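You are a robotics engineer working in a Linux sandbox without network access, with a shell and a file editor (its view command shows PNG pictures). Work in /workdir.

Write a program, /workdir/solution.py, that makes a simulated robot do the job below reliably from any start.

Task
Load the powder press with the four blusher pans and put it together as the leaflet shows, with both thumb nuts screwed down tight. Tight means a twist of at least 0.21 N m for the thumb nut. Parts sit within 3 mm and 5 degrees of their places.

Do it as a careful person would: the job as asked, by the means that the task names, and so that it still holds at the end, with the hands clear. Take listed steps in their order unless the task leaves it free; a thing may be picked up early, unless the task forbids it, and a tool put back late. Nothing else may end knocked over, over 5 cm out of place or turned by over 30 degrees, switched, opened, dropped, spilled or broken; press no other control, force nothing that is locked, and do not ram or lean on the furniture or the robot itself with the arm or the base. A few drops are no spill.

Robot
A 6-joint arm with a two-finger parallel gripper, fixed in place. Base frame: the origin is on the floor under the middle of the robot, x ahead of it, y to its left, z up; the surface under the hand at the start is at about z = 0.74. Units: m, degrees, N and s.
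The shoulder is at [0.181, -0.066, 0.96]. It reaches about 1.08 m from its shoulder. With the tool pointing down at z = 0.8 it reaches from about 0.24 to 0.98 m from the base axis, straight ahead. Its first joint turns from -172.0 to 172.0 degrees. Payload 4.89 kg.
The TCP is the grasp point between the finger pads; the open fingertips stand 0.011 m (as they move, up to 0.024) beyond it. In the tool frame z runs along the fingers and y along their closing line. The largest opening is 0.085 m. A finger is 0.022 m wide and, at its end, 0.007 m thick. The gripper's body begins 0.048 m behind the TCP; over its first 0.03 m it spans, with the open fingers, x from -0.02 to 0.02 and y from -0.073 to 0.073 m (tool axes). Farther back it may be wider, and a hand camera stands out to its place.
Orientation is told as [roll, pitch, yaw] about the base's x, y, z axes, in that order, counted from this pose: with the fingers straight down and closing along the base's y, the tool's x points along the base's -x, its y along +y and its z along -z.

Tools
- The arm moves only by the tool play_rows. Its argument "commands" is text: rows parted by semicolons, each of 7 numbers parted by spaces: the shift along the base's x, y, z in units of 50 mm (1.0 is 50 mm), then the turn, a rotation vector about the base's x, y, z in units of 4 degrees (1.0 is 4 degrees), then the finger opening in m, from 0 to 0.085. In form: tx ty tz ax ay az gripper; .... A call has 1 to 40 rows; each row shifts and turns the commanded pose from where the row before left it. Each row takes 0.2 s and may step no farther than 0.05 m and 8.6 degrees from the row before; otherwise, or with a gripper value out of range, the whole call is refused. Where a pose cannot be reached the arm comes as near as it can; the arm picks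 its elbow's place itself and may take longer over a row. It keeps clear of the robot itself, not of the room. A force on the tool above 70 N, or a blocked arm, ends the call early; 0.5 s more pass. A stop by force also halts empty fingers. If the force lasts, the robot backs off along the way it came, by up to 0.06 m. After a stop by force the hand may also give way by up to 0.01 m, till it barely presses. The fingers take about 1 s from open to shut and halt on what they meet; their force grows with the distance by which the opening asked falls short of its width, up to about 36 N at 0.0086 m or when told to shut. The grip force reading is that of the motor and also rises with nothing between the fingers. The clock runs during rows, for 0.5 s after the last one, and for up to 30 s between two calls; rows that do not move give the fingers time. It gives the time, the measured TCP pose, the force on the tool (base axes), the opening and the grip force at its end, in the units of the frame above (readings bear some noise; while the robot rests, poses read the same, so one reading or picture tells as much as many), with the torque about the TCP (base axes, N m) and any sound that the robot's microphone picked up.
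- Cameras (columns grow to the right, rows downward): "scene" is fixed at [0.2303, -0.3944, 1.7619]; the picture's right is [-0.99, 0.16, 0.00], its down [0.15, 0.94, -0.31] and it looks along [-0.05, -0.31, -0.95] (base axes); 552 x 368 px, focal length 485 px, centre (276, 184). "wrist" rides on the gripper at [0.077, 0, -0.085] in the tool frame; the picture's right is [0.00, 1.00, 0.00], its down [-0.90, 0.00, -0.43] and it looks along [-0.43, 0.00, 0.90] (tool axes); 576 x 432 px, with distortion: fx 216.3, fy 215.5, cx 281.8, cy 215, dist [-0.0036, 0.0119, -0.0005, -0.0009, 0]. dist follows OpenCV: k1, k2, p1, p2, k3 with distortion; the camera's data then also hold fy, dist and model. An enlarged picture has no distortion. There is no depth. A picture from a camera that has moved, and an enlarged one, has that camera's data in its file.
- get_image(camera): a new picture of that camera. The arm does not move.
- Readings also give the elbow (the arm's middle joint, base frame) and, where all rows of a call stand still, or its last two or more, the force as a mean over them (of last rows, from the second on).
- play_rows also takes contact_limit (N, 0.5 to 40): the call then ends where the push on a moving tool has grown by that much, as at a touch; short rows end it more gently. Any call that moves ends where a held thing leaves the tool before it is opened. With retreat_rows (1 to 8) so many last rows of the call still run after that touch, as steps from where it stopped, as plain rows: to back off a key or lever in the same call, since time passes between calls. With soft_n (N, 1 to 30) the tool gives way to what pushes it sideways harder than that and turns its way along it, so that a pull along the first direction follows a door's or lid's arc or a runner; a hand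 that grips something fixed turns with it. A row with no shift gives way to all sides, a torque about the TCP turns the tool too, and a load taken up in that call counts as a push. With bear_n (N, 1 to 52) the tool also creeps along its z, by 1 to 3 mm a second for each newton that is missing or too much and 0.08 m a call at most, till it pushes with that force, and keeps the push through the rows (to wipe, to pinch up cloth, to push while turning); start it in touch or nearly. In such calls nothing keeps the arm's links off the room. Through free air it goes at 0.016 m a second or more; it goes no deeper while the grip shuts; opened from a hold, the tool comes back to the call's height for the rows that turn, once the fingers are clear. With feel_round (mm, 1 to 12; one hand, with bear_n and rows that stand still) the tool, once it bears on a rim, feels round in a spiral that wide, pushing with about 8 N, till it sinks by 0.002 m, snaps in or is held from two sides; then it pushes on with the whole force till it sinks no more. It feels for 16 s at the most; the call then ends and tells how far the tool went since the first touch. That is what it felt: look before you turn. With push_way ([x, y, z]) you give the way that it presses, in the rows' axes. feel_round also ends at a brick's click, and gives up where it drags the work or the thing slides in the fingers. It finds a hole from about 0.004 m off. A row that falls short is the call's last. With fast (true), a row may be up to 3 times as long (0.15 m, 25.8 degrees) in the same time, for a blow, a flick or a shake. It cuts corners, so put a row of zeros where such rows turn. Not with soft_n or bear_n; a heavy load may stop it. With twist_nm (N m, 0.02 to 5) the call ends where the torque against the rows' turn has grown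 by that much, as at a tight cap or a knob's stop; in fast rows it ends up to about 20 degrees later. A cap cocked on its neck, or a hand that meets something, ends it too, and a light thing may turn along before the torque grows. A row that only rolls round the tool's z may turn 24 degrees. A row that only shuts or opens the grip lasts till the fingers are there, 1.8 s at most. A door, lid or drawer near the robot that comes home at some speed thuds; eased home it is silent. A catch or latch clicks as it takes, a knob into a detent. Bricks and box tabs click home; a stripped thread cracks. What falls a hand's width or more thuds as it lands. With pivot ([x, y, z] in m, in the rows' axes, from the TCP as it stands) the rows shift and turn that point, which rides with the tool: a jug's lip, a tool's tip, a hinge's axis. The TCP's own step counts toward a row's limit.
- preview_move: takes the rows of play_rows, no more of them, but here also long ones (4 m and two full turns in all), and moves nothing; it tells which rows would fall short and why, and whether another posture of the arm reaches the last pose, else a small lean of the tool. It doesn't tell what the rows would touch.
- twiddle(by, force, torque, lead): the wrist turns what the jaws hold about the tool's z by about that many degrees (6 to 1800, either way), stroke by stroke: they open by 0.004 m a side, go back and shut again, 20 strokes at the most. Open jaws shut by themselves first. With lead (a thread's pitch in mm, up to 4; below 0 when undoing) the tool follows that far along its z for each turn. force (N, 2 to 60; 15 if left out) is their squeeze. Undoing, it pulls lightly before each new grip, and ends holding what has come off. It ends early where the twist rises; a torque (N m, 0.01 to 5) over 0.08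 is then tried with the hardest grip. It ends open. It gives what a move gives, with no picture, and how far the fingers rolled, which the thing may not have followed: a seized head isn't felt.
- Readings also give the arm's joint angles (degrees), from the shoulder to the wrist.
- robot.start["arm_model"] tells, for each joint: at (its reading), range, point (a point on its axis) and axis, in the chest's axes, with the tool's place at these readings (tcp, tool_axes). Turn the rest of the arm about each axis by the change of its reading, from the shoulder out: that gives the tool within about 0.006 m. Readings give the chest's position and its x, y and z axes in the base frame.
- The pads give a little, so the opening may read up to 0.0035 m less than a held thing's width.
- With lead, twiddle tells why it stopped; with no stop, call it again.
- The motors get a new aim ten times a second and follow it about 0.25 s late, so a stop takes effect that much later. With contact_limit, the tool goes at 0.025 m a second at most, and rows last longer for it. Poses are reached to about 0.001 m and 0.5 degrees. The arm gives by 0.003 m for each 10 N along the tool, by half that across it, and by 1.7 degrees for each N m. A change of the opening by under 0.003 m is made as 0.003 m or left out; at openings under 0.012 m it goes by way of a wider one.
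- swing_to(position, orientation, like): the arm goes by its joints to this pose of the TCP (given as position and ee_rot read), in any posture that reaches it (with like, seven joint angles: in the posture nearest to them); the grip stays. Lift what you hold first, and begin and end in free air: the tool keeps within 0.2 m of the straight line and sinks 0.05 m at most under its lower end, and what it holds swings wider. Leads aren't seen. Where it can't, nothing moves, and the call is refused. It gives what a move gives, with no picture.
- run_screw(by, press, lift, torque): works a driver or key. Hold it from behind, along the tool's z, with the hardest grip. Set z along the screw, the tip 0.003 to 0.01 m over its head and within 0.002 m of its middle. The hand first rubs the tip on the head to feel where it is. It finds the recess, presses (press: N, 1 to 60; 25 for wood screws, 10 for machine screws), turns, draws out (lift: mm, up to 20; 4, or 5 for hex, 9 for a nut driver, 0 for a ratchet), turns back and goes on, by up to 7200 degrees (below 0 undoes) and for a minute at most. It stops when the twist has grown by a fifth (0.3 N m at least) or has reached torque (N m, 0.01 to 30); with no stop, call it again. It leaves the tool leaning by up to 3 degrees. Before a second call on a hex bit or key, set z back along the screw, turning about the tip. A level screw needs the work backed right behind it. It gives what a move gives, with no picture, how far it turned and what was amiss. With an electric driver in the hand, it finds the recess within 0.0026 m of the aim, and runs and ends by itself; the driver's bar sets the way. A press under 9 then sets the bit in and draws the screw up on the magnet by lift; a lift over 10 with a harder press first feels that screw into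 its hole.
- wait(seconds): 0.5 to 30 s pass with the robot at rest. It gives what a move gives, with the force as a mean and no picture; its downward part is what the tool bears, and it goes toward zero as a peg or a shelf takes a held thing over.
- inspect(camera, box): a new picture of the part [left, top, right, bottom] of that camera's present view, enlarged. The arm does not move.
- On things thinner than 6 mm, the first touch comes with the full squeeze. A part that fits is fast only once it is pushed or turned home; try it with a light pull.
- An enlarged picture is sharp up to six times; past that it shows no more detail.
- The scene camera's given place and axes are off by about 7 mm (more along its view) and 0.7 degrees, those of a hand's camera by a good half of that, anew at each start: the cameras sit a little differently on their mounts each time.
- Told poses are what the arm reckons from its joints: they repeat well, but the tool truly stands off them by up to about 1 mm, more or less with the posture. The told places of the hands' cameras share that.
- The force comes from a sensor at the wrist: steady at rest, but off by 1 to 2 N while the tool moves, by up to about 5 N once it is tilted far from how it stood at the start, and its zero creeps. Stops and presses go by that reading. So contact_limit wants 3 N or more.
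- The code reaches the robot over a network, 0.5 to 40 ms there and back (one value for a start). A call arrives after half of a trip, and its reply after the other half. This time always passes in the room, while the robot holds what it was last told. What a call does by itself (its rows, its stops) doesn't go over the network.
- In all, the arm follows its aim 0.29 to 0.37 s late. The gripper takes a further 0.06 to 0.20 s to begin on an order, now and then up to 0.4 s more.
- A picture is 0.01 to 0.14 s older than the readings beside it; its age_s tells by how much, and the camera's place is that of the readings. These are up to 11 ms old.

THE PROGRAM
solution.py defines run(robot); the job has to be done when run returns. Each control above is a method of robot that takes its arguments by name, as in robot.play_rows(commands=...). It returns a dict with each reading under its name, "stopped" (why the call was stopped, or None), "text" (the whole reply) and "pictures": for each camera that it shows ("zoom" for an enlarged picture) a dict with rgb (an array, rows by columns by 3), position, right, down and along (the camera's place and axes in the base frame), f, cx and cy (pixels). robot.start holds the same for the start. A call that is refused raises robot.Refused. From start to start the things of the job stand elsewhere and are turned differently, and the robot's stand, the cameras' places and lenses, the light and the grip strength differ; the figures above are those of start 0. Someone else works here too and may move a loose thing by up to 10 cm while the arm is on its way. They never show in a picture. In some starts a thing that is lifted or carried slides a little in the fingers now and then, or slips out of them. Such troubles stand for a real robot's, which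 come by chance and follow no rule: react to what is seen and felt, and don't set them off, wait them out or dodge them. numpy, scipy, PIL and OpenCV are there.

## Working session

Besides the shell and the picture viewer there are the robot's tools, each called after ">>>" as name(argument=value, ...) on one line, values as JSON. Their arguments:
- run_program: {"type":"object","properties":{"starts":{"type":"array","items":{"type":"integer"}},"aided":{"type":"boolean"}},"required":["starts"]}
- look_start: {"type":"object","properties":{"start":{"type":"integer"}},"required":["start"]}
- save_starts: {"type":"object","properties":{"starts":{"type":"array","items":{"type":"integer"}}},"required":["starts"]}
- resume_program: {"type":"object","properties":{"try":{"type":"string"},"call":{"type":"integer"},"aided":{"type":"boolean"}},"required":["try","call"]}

Start 0 reads:
t: 0.0
position: [-0.1956, -0.7508, 1.068]
ee_rot: [0.0, 0.0, 0.0]
contact_force: [0.0, 0.0, 0.0]
torque: [0.0, 0.0, 0.0]
width: 0.0851
grip_force: 0.1
joint angles: [-118.5, 43.4, 0.0, 40.6, 84.0, 90.0, -118.5]
elbow: [-0.0733, -0.26, 1.2689]
chest position: [-0.0001, 0.0001, 0.9599]
chest axes: [[1.0, 0.0, 0.0], [0.0, 1.0, 0.0], [0.0, 0.0, 1.0]]
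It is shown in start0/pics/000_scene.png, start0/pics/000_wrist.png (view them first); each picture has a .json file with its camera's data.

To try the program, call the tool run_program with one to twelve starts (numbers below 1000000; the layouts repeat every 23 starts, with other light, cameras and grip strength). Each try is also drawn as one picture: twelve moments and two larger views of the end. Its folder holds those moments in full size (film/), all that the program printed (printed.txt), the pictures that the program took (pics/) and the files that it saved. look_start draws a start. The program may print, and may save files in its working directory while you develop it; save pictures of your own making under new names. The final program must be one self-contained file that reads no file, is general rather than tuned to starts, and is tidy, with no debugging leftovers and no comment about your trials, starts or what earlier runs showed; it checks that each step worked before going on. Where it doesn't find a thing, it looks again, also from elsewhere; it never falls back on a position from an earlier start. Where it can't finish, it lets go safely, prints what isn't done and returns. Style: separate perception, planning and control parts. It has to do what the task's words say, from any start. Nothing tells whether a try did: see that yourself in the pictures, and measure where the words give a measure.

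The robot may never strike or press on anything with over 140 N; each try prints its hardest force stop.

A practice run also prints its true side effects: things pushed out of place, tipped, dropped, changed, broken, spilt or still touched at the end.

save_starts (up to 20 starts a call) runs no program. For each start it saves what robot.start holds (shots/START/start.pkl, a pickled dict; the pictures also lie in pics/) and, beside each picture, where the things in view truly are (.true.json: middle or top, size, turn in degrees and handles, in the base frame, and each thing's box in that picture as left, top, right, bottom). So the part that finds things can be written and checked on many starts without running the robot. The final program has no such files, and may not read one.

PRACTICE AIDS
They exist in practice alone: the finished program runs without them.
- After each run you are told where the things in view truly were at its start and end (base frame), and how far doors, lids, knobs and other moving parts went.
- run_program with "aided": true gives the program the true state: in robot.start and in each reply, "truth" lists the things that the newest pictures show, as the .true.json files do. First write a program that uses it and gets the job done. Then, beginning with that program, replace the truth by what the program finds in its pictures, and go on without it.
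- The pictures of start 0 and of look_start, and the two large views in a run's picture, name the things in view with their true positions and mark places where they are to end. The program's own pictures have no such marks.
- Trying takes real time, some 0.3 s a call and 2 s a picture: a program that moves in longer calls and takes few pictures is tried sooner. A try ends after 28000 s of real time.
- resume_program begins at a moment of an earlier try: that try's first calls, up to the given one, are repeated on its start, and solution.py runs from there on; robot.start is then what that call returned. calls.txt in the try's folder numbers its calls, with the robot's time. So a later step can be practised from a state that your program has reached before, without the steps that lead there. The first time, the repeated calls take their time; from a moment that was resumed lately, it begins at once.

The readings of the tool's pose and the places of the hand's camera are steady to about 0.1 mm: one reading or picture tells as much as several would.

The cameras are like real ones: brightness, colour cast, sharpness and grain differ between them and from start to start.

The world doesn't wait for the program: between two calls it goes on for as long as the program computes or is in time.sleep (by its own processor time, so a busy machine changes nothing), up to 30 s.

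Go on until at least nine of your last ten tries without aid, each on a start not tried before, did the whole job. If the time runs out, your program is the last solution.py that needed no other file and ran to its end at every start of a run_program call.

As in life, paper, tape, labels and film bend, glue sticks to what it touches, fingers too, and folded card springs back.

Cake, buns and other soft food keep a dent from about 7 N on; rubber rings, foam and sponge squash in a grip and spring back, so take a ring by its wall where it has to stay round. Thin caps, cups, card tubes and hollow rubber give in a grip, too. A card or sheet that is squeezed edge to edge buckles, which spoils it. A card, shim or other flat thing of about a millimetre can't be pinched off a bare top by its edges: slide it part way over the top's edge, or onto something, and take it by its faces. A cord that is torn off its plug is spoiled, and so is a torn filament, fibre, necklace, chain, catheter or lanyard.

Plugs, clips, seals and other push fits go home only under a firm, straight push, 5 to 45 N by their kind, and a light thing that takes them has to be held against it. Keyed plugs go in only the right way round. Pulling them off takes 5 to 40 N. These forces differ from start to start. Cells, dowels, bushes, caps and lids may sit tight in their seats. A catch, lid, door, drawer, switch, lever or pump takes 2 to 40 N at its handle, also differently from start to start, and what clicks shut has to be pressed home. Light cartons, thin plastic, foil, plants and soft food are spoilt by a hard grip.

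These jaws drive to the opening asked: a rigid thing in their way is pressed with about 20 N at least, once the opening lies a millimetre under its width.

```bash
cd /workdir; ls -laR . | head -50; cat start0/pics/*.json; nproc; python3 -c "import cv2, scipy, numpy; print(cv2.__version__, scipy.__version__, numpy.__version__)"
```

```text
.:
total 16
drwxr-xr-x  4 agent agent 4096 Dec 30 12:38 .
drwxr-xr-x 22 root  root  4096 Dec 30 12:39 ..
drwxr-xr-x  2 agent agent 4096 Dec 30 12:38 pics
drwxr-xr-x  3 agent agent 4096 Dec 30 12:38 start0

./pics:
total 8
drwxr-xr-x 2 agent agent 4096 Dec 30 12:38 .
drwxr-xr-x 4 agent agent 4096 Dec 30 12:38 ..

./start0:
total 12
drwxr-xr-x 3 agent agent 4096 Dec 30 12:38 .
drwxr-xr-x 4 agent agent 4096 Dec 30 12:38 ..
drwxr-xr-x 2 agent agent 4096 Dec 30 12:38 pics

./start0/pics:
total 676
drwxr-xr-x 2 agent agent   4096 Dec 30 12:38 .
drwxr-xr-x 3 agent agent   4096 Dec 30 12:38 ..
-rw-r--r-- 1 agent agent    197 Jan  1  1970 000_scene.json
-rw-r--r-- 1 agent agent 308574 Jan  1  1970 000_scene.png
-rw-r--r-- 1 agent agent    277 Jan  1  1970 000_wrist.json
-rw-r--r-- 1 agent agent 362819 Jan  1  1970 000_wrist.png
{"position": [0.2303, -0.3944, 1.7619], "right": [-0.9868, 0.162, 0.0], "down": [0.154, 0.9383, -0.3098], "along": [-0.0502, -0.3057, -0.9508], "f": 485.2, "cx": 276.0, "cy": 184.0, "age_s": 0.065}{"position": [-0.2727, -0.7518, 1.1526], "right": [-0.0008, 1.0, 0.0001], "down": [0.9034, 0.0006, 0.4287], "along": [0.4287, 0.0004, -0.9034], "f": 216.3, "cx": 281.8, "cy": 215.0, "fy": 215.5, "dist": [-0.0036, 0.0119, -0.0005, -0.0009, 0], "model": "radial", "age_s": 0.037}2
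4.12.0 1.16.1 2.3.5
```

View /workdir/start0/pics/000_scene.png

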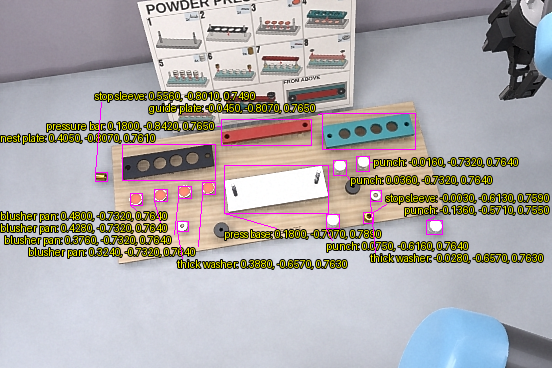

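View /workdir/start0/pics/000_wrist.png

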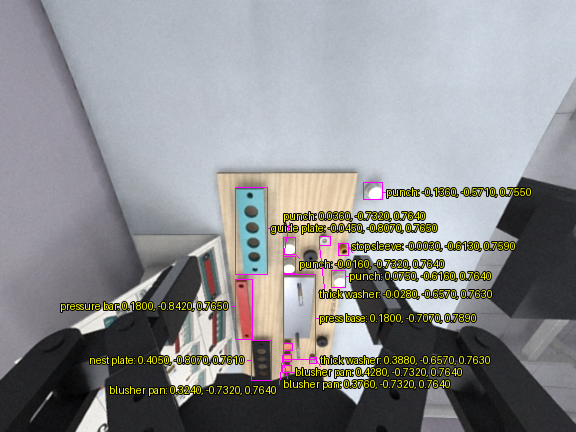

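>>> save_starts(starts=[0,1,2,3,4,5,6,7,8,9,10,11])

```text
shots/0: start.pkl, pics/000_scene.true.json, pics/000_wrist.true.json
shots/1: start.pkl, pics/000_scene.true.json, pics/000_wrist.true.json
shots/2: start.pkl, pics/000_scene.true.json, pics/000_wrist.true.json
shots/3: start.pkl, pics/000_scene.true.json, pics/000_wrist.true.json
shots/4: start.pkl, pics/000_scene.true.json, pics/000_wrist.true.json
shots/5: start.pkl, pics/000_scene.true.json, pics/000_wrist.true.json
shots/6: start.pkl, pics/000_scene.true.json, pics/000_wrist.true.json
shots/7: start.pkl, pics/000_scene.true.json, pics/000_wrist.true.json
shots/8: start.pkl, pics/000_scene.true.json, pics/000_wrist.true.json
shots/9: start.pkl, pics/000_scene.true.json, pics/000_wrist.true.json
shots/10: start.pkl, pics/000_scene.true.json, pics/000_wrist.true.json
shots/11: start.pkl, pics/000_scene.true.json, pics/000_wrist.true.json
```

```bash
cd /workdir; cat > solution.py <<'EOF'
import numpy as np
from PIL import Image
def run(robot):
    s = robot.start
    for k,v in s.items():
        if k!='pictures': print(k, v)
    for box in ([130,0,370,120],[130,0,250,70],[240,0,360,70],[140,50,260,120],[240,50,360,120],[90,100,270,260],[260,100,450,260]):
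        r = robot.inspect(camera='scene', box=box)
        print(r['text'])
        print({k:(v if k!='rgb' else v.shape) for k,v in r['pictures']['zoom'].items()})
EOF
```

```text
(no output)
```

>>> run_program(starts=[0], aided=true)

```text
start 0: the program ran to its end; ended at 0 s after 7 calls; force stops 0; side effects: none; picture: runs/002_start0/film.png
truly, at the start (base frame, m): press base middle [0.18, -0.707, 0.789], turned 180.0 degrees; nest plate middle [0.405, -0.807, 0.761], turned 180.0 degrees; guide plate middle [-0.045, -0.807, 0.765], turned 180.0 degrees; pressure bar middle [0.18, -0.842, 0.765], turned 180.0 degrees; blusher pan middle [0.48, -0.732, 0.764], turned 180.0 degrees; punch middle [0.075, -0.616, 0.764], turned 135.0 degrees; blusher pan middle [0.428, -0.732, 0.764], turned 180.0 degrees; punch middle [-0.136, -0.571, 0.755], turned -16.0 degrees; blusher pan middle [0.376, -0.732, 0.764], turned 180.0 degrees; punch middle [-0.016, -0.732, 0.764], turned 180.0 degrees; blusher pan middle [0.324, -0.732, 0.764], turned 180.0 degrees; punch middle [0.036, -0.732, 0.764], turned 180.0 degrees; stop sleeve middle [0.556, -0.801, 0.749], turned 76.0 degrees; thick washer middle [0.388, -0.657, 0.763], turned 180.0 degrees; stop sleeve middle [-0.003, -0.613, 0.759], turned 36.0 degrees; thick washer middle [-0.028, -0.657, 0.763], turned 180.0 degrees
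truly, at the end (base frame, m): press base middle [0.18, -0.707, 0.789], turned 180.0 degrees; nest plate middle [0.405, -0.807, 0.761], turned 180.0 degrees; guide plate middle [-0.045, -0.807, 0.765], turned 180.0 degrees; pressure bar middle [0.18, -0.842, 0.765], turned 180.0 degrees; blusher pan middle [0.48, -0.732, 0.764], turned 180.0 degrees; punch middle [0.075, -0.616, 0.764], turned 135.0 degrees; blusher pan middle [0.428, -0.732, 0.764], turned 180.0 degrees; punch middle [-0.136, -0.571, 0.755], turned -16.0 degrees; blusher pan middle [0.376, -0.732, 0.764], turned 180.0 degrees; punch middle [-0.016, -0.732, 0.764], turned 180.0 degrees; blusher pan middle [0.324, -0.732, 0.764], turned 180.0 degrees; punch middle [0.036, -0.732, 0.764], turned 180.0 degrees; stop sleeve middle [0.556, -0.801, 0.749], turned 76.0 degrees; thick washer middle [0.388, -0.657, 0.763], turned 180.0 degrees; stop sleeve middle [-0.003, -0.613, 0.759], turned 36.0 degrees; thick washer middle [-0.028, -0.657, 0.763], turned 180.0 degrees
]], 'axis': [[0.0, 0.0, 1.0], [0.8786, -0.4776, 0.0], [0.0, 0.0, 0.0], [0.8786, -0.4776, 0.0], [-0.8786, 0.4776, 0.0], [0.4776, 0.8786, -0.0003], [-0.0001, -0.0003, -1.0]], 'slides': [False, False, False, False, False, False, False], 'tcp': [-0.1956, -0.7508, 0.108], 'tool_axes': [[-1.0, -0.0003, 0.0001], [-0.0003, 1.0, -0.0003], [-0.0001, -0.0003, -1.0]]}
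2.30 times; it has an f, cx and cy of its own
{'position': array([ 0.2303, -0.3944,  1.7619]), 'right': array([-0.9868,  0.162 ,  0.    ]), 'down': array([ 0.154 ,  0.9383, -0.3098]), 'along': array([-0.0502, -0.3057, -0.9508]), 'f': 1116.0, 'cx': 335.8, 'cy': 423.2, 'age_s': 0.085, 'rgb': (368, 552, 3)}
4.60 times; it has an f, cx and cy of its own
{'position': array([ 0.2303, -0.3944,  1.7619]), 'right': array([-0.9868,  0.162 ,  0.    ]), 'down': array([ 0.154 ,  0.9383, -0.3098]), 'along': array([-0.0502, -0.3057, -0.9508]), 'f': 2232.1, 'cx': 671.6, 'cy': 846.4, 'age_s': 0.095, 'rgb': (368, 552, 3)}
4.60 times; it has an f, cx and cy of its own
{'position': array([ 0.2303, -0.3944,  1.7619]), 'right': array([-0.9868,  0.162 ,  0.    ]), 'down': array([ 0.154 ,  0.9383, -0.3098]), 'along': array([-0.0502, -0.3057, -0.9508]), 'f': 2232.1, 'cx': 165.6, 'cy': 846.4, 'age_s': 0.105, 'rgb': (368, 552, 3)}
4.60 times; it has an f, cx and cy of its own
{'position': array([ 0.2303, -0.3944,  1.7619]), 'right': array([-0.9868,  0.162 ,  0.    ]), 'down': array([ 0.154 ,  0.9383, -0.3098]), 'along': array([-0.0502, -0.3057, -0.9508]), 'f': 2232.1, 'cx': 625.6, 'cy': 639.4, 'age_s': 0.115, 'rgb': (368, 552, 3)}
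4.60 times; it has an f, cx and cy of its own
{'position': array([ 0.2303, -0.3944,  1.7619]), 'right': array([-0.9868,  0.162 ,  0.    ]), 'down': array([ 0.154 ,  0.9383, -0.3098]), 'along': array([-0.0502, -0.3057, -0.9508]), 'f': 2232.1, 'cx': 165.6, 'cy': 639.4, 'age_s': 0.125, 'rgb': (368, 552, 3)}
2.30 times; it has an f, cx and cy of its own
{'position': array([ 0.2303, -0.3944,  1.7619]), 'right': array([-0.9868,  0.162 ,  0.    ]), 'down': array([ 0.154 ,  0.9383, -0.3098]), 'along': array([-0.0502, -0.3057, -0.9508]), 'f': 1116.0, 'cx': 496.8, 'cy': 193.2, 'age_s': 0.125, 'rgb': (368, 552, 3)}
2.30 times; it has an f, cx and cy of its own
{'position': array([ 0.2303, -0.3944,  1.7619]), 'right': array([-0.9868,  0.162 ,  0.    ]), 'down': array([ 0.154 ,  0.9383, -0.3098]), 'along': array([-0.0502, -0.3057, -0.9508]), 'f': 1116.0, 'cx': 94.3, 'cy': 193.2, 'age_s': 0.078, 'rgb': (368, 552, 3)}
```

```bash
cd /workdir; ls -R runs/002_start0; cat runs/002_start0/printed.txt | head -30; cat shots/0/pics/000_scene.true.json
```

```text
runs/002_start0:
calls.txt
film
film.png
pics
printed.txt
solution.py

runs/002_start0/film:
00_0s.png
01_0s.png
02_0s.png
03_0s.png
04_0s.png
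05_0s.png
06_0s.png
07_0s.png
08_0s.png
09_0s.png
10_0s.png
11_0s.png

runs/002_start0/pics:
000_scene.json
000_scene.png
000_wrist.json
000_wrist.png
001_zoom.json
001_zoom.png
002_zoom.json
002_zoom.png
003_zoom.json
003_zoom.png
004_zoom.json
004_zoom.png
005_zoom.json
005_zoom.png
006_zoom.json
006_zoom.png
007_zoom.json
007_zoom.png
stopped None
text t: 0.0
position: [-0.1956, -0.7508, 1.068]
ee_rot: [0.0, 0.0, 0.0]
contact_force: [0.0, 0.0, 0.0]
torque: [0.0, 0.0, 0.0]
width: 0.0851
grip_force: 0.1
joint angles: [-118.5, 43.4, 0.0, 40.6, 84.0, 90.0, -118.5]
elbow: [-0.0733, -0.26, 1.2689]
chest position: [-0.0001, 0.0001, 0.9599]
chest axes: [[1.0, 0.0, 0.0], [0.0, 1.0, 0.0], [0.0, 0.0, 1.0]]
t 0.0
position [-0.1956, -0.7508, 1.068]
ee_rot [0.0, 0.0, 0.0]
contact_force [0.0, 0.0, 0.0]
torque [0.0, 0.0, 0.0]
width 0.0851
grip_force 0.1
joint angles [-118.5, 43.4, 0.0, 40.6, 84.0, 90.0, -118.5]
elbow [-0.0733, -0.26, 1.2689]
chest position [-0.0001, 0.0001, 0.9599]
chest axes [[1.0, 0.0, 0.0], [0.0, 1.0, 0.0], [0.0, 0.0, 1.0]]
truth [{'name': 'press base', 'centre': [0.18, -0.707, 0.789], 'size': [0.216, 0.072, 0.081], 'yaw': 180.0, 'tilt': 0, 'foot_top_z': [0.749, 0.83]}, {'name': 'nest plate', 'centre': [0.405, -0.807, 0.761], 'size': [0.2, 0.052, 0.004], 'yaw': 180.0, 'tilt': 0, 'foot_top_z': [0.759, 0.763]}, {'name': 'guide plate', 'centre': [-0.045, -0.807, 0.765], 'size': [0.2, 0.052, 0.012], 'yaw': 180.0, 'tilt': 0, 'foot_top_z': [0.759, 0.771]}, {'name': 'pressure bar', 'centre': [0.18, -0.842, 0.765], 'size': [0.2, 0.026, 0.012], 'yaw': 180.0, 'tilt': 0, 'foot_top_z': [0.759, 0.771]}, {'name': 'blusher pan', 'centre': [0.48, -0.732, 0.764], 'size': [0.026, 0.026, 0.005], 'yaw': 180.0, 'tilt': 0, 'foot_top_z': [0.761, 0.766]}, {'name': 'punch', 'centre': [0.075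, -0.616, 0.764], 'size': [0.025, 0.025, 0.03], 'yaw': 135.0, 'tilt': 0, 'foot_top_z': [0.749, 0.779]}, {'name': 'blusher pan', 'centre': [0.428, -0.732, 0.764], 'size': [0.026, 0.026, 0.005], 'yaw': 180.0, 'tilt': 0, 'foot_top_z': [0.761, 0.766]}, {'name': 'punch', 'centre': [-0.136, -0.571, 0.755], 'size': [0.025, 0.025, 0.03], 'yaw': -16.0, 'tilt': 0, 'foot_top_z': [0.74, 0.77]}, {'name': 'blusher pan', 'centre': [0.376, -0.732, 0.764], 'size': [0.026, 0.026, 0.005], 'yaw': 180.0, 'tilt': 0, 'foot_top_z': [0.761, 0.766]}, {'name': 'punch', 'centre': [-0.016, -0.732, 0.764], 'size': [0.025, 0.025, 0.03], 'yaw': 180.0, 'tilt': 0, 'foot_top_z': [0.749, 0.779]}, {'name': 'blusher pan', 'centre': [0.324, -0.732, 0.764], 'size': [0.026, 0.026, 0.005], 'yaw': 180.0, 'tilt': 0, 'foot_top_z': [0.761, 0.766]}, {'name': 'punch', 'centre': [0.036, -0.732, 0.764], 'size': [0.025, 0.025, 0.03], 'yaw': 180.0, 'tilt': 0, 'foot_top_z': [0.749, 0.779]}, {'name': 'stop sleeve', 'centre': [0.556, -0.801, 0.749], 'size': [0.018, 0.018, 0.02], 'yaw': 76.0, 'tilt': 90, 'foot_top_z': [0.739, 0.759]}, {'name': 'thick washer', 'centre': [0.388, -0.657, 0.763], 'size': [0.022, 0.022, 0.004], 'yaw': 180.0, 'tilt': 0, 'foot_top_z': [0.761, 0.765]}, {'name': 'stop sleeve', 'centre': [-0.003, -0.613, 0.759], 'size': [0.018, 0.018, 0.02], 'yaw': 36.0, 'tilt': 0, 'foot_top_z': [0.749, 0.769]}, {'name': 'thick washer', 'centre': [-0.028, -0.657, 0.763], 'size': [0.022, 0.022, 0.004], 'yaw': 180.0, 'tilt': 0, 'foot_top_z': [0.761, 0.765]}]
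arm_model {'at': [-118.53, 43.36, 0.0, 40.63, 84.01, 89.99, -118.54], 'range': [[-170.0, 170.0], [-95.0, 112.0], [0.0, 0.0], [2.0, 164.0], [-66.0, 273.0], [-170.0, 170.0], [-175.0, 175.0]], 'point': [[0.06, 0.0, 0.0], [0.1812, -0.0659, 0.0], [0.1812, -0.0659, 0.0], [-0.0732, -0.2597, 0.309], [-0.2594, -0.6022, 0.35], [-0.1478, -0.6629, 0.35], [-0.1956, -0.7508, 0.2501]], 'axis': [[0.0, 0.0, 1.0], [0.8786, -0.4776, 0.0], [0.0, 0.0, 0.0], [0.8786, -0.4776, 0.0], [-0.8786, 0.4776, 0.0], [0.4776, 0.8786, -0.0003], [-0.0001, -0.0003, -1.0]], 'slides': [False, False, False, False, False, False, False], 'tcp': [-0.1956, -0.7508, 0.108], 'tool_axes': [[-1.0, -0.0003, 0.0001], [-0.0003, 1.0, -0.0003], [-0.0001, -0.0003, -1.0]]}
2.30 times; it has an f, cx and cy of its own
{'position': array([ 0.2303, -0.3944,  1.7619]), 'right': array([-0.9868,  0.162 ,  0.    ]), 'down': array([ 0.154 ,  0.9383, -0.3098]), 'along': array([-0.0502, -0.3057, -0.9508]), 'f': 1116.0, 'cx': 335.8, 'cy': 423.2, 'age_s': 0.085, 'rgb': (368, 552, 3)}
4.60 times; it has an f, cx and cy of its own
{'position': array([ 0.2303, -0.3944,  1.7619]), 'right': array([-0.9868,  0.162 ,  0.    ]), 'down': array([ 0.154 ,  0.9383, -0.3098]), 'along': array([-0.0502, -0.3057, -0.9508]), 'f': 2232.1, 'cx': 671.6, 'cy': 846.4, 'age_s': 0.095, 'rgb': (368, 552, 3)}
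4.60 times; it has an f, cx and cy of its own
{"time_s": 0.0, "things": [{"name": "press base", "centre": [0.18, -0.707, 0.789], "size": [0.216, 0.072, 0.081], "yaw": 180.0, "tilt": 0, "foot_top_z": [0.749, 0.83], "box": [224, 165, 328, 213]}, {"name": "nest plate", "centre": [0.405, -0.807, 0.761], "size": [0.2, 0.052, 0.004], "yaw": 180.0, "tilt": 0, "foot_top_z": [0.759, 0.763], "box": [122, 144, 215, 180]}, {"name": "guide plate", "centre": [-0.045, -0.807, 0.765], "size": [0.2, 0.052, 0.012], "yaw": 180.0, "tilt": 0, "foot_top_z": [0.759, 0.771], "box": [322, 113, 415, 149]}, {"name": "pressure bar", "centre": [0.18, -0.842, 0.765], "size": [0.2, 0.026, 0.012], "yaw": 180.0, "tilt": 0, "foot_top_z": [0.759, 0.771], "box": [221, 119, 311, 145]}, {"name": "blusher pan", "centre": [0.48, -0.732, 0.764], "size": [0.026, 0.026, 0.005], "yaw": 180.0, "tilt": 0, "foot_top_z": [0.761, 0.766], "box": [130, 193, 142, 205]}, {"name": "punch", "centre": [0.075, -0.616, 0.764], "size": [0.025, 0.025, 0.03], "yaw": 135.0, "tilt": 0, "foot_top_z": [0.749, 0.779], "box": [326, 214, 339, 228]}, {"name": "blusher pan", "centre": [0.428, -0.732, 0.764], "size": [0.026, 0.026, 0.005], "yaw": 180.0, "tilt": 0, "foot_top_z": [0.761, 0.766], "box": [154, 189, 167, 201]}, {"name": "punch", "centre": [-0.136, -0.571, 0.755], "size": [0.025, 0.025, 0.03], "yaw": -16.0, "tilt": 0, "foot_top_z": [0.74, 0.77], "box": [426, 220, 442, 234]}, {"name": "blusher pan", "centre": [0.376, -0.732, 0.764], "size": [0.026, 0.026, 0.005], "yaw": 180.0, "tilt": 0, "foot_top_z": [0.761, 0.766], "box": [178, 186, 191, 198]}, {"name": "punch", "centre": [-0.016, -0.732, 0.764], "size": [0.025, 0.025, 0.03], "yaw": 180.0, "tilt": 0, "foot_top_z": [0.749, 0.779], "box": [356, 156, 369, 171]}, {"name": "blusher pan",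 "centre": [0.324, -0.732, 0.764], "size": [0.026, 0.026, 0.005], "yaw": 180.0, "tilt": 0, "foot_top_z": [0.761, 0.766], "box": [202, 182, 215, 194]}, {"name": "punch", "centre": [0.036, -0.732, 0.764], "size": [0.025, 0.025, 0.03], "yaw": 180.0, "tilt": 0, "foot_top_z": [0.749, 0.779], "box": [333, 160, 346, 175]}, {"name": "stop sleeve", "centre": [0.556, -0.801, 0.749], "size": [0.018, 0.018, 0.02], "yaw": 76.0, "tilt": 90, "foot_top_z": [0.739, 0.759], "box": [95, 172, 107, 181]}, {"name": "thick washer", "centre": [0.388, -0.657, 0.763], "size": [0.022, 0.022, 0.004], "yaw": 180.0, "tilt": 0, "foot_top_z": [0.761, 0.765], "box": [177, 221, 188, 231]}, {"name": "stop sleeve", "centre": [-0.003, -0.613, 0.759], "size": [0.018, 0.018, 0.02], "yaw": 36.0, "tilt": 0, "foot_top_z": [0.749, 0.769], "box": [363, 212, 373, 223]}, {"name": "thick washer", "centre": [-0.028, -0.657, 0.763], "size": [0.022, 0.022, 0.004], "yaw": 180.0, "tilt": 0, "foot_top_z": [0.761, 0.765], "box": [370, 190, 381, 201]}]}
```

View /workdir/runs/002_start0/pics/001_zoom.png

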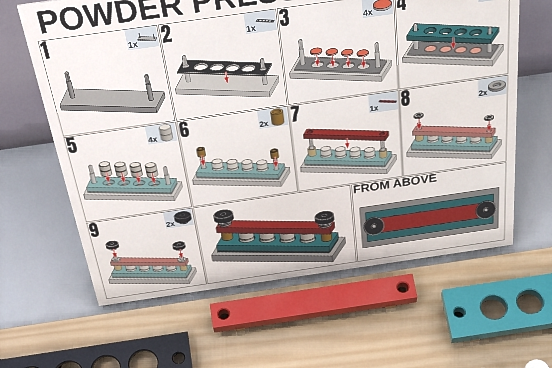

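```bash
cd /workdir; mkdir -p tmp; cat > mont.py <<'EOF'
import sys, cv2, numpy as np
def mont(files, out, cols=2, scale=1.0):
    ims=[cv2.imread(f) if isinstance(f,str) else f for f in files]
    ims=[cv2.resize(i,None,fx=scale,fy=scale,interpolation=cv2.INTER_CUBIC if scale>1 else cv2.INTER_AREA) for i in ims]
    h=max(i.shape[0] for i in ims); w=max(i.shape[1] for i in ims)
    rows=(len(ims)+cols-1)//cols
    M=np.zeros((rows*h,cols*w,3),np.uint8)
    for k,i in enumerate(ims):
        r,c=divmod(k,cols); M[r*h:r*h+i.shape[0],c*w:c*w+i.shape[1]]=i
    cv2.imwrite(out,M)
if __name__=='__main__':
    mont(sys.argv[4:],sys.argv[1],int(sys.argv[2]),float(sys.argv[3]))
EOF
python3 mont.py tmp/a.png 2 1.5 runs/002_start0/pics/00[2-5]_zoom.png; python3 mont.py tmp/b.png 2 1.5 runs/002_start0/pics/00[67]_zoom.png
```

```text
(no output)
```

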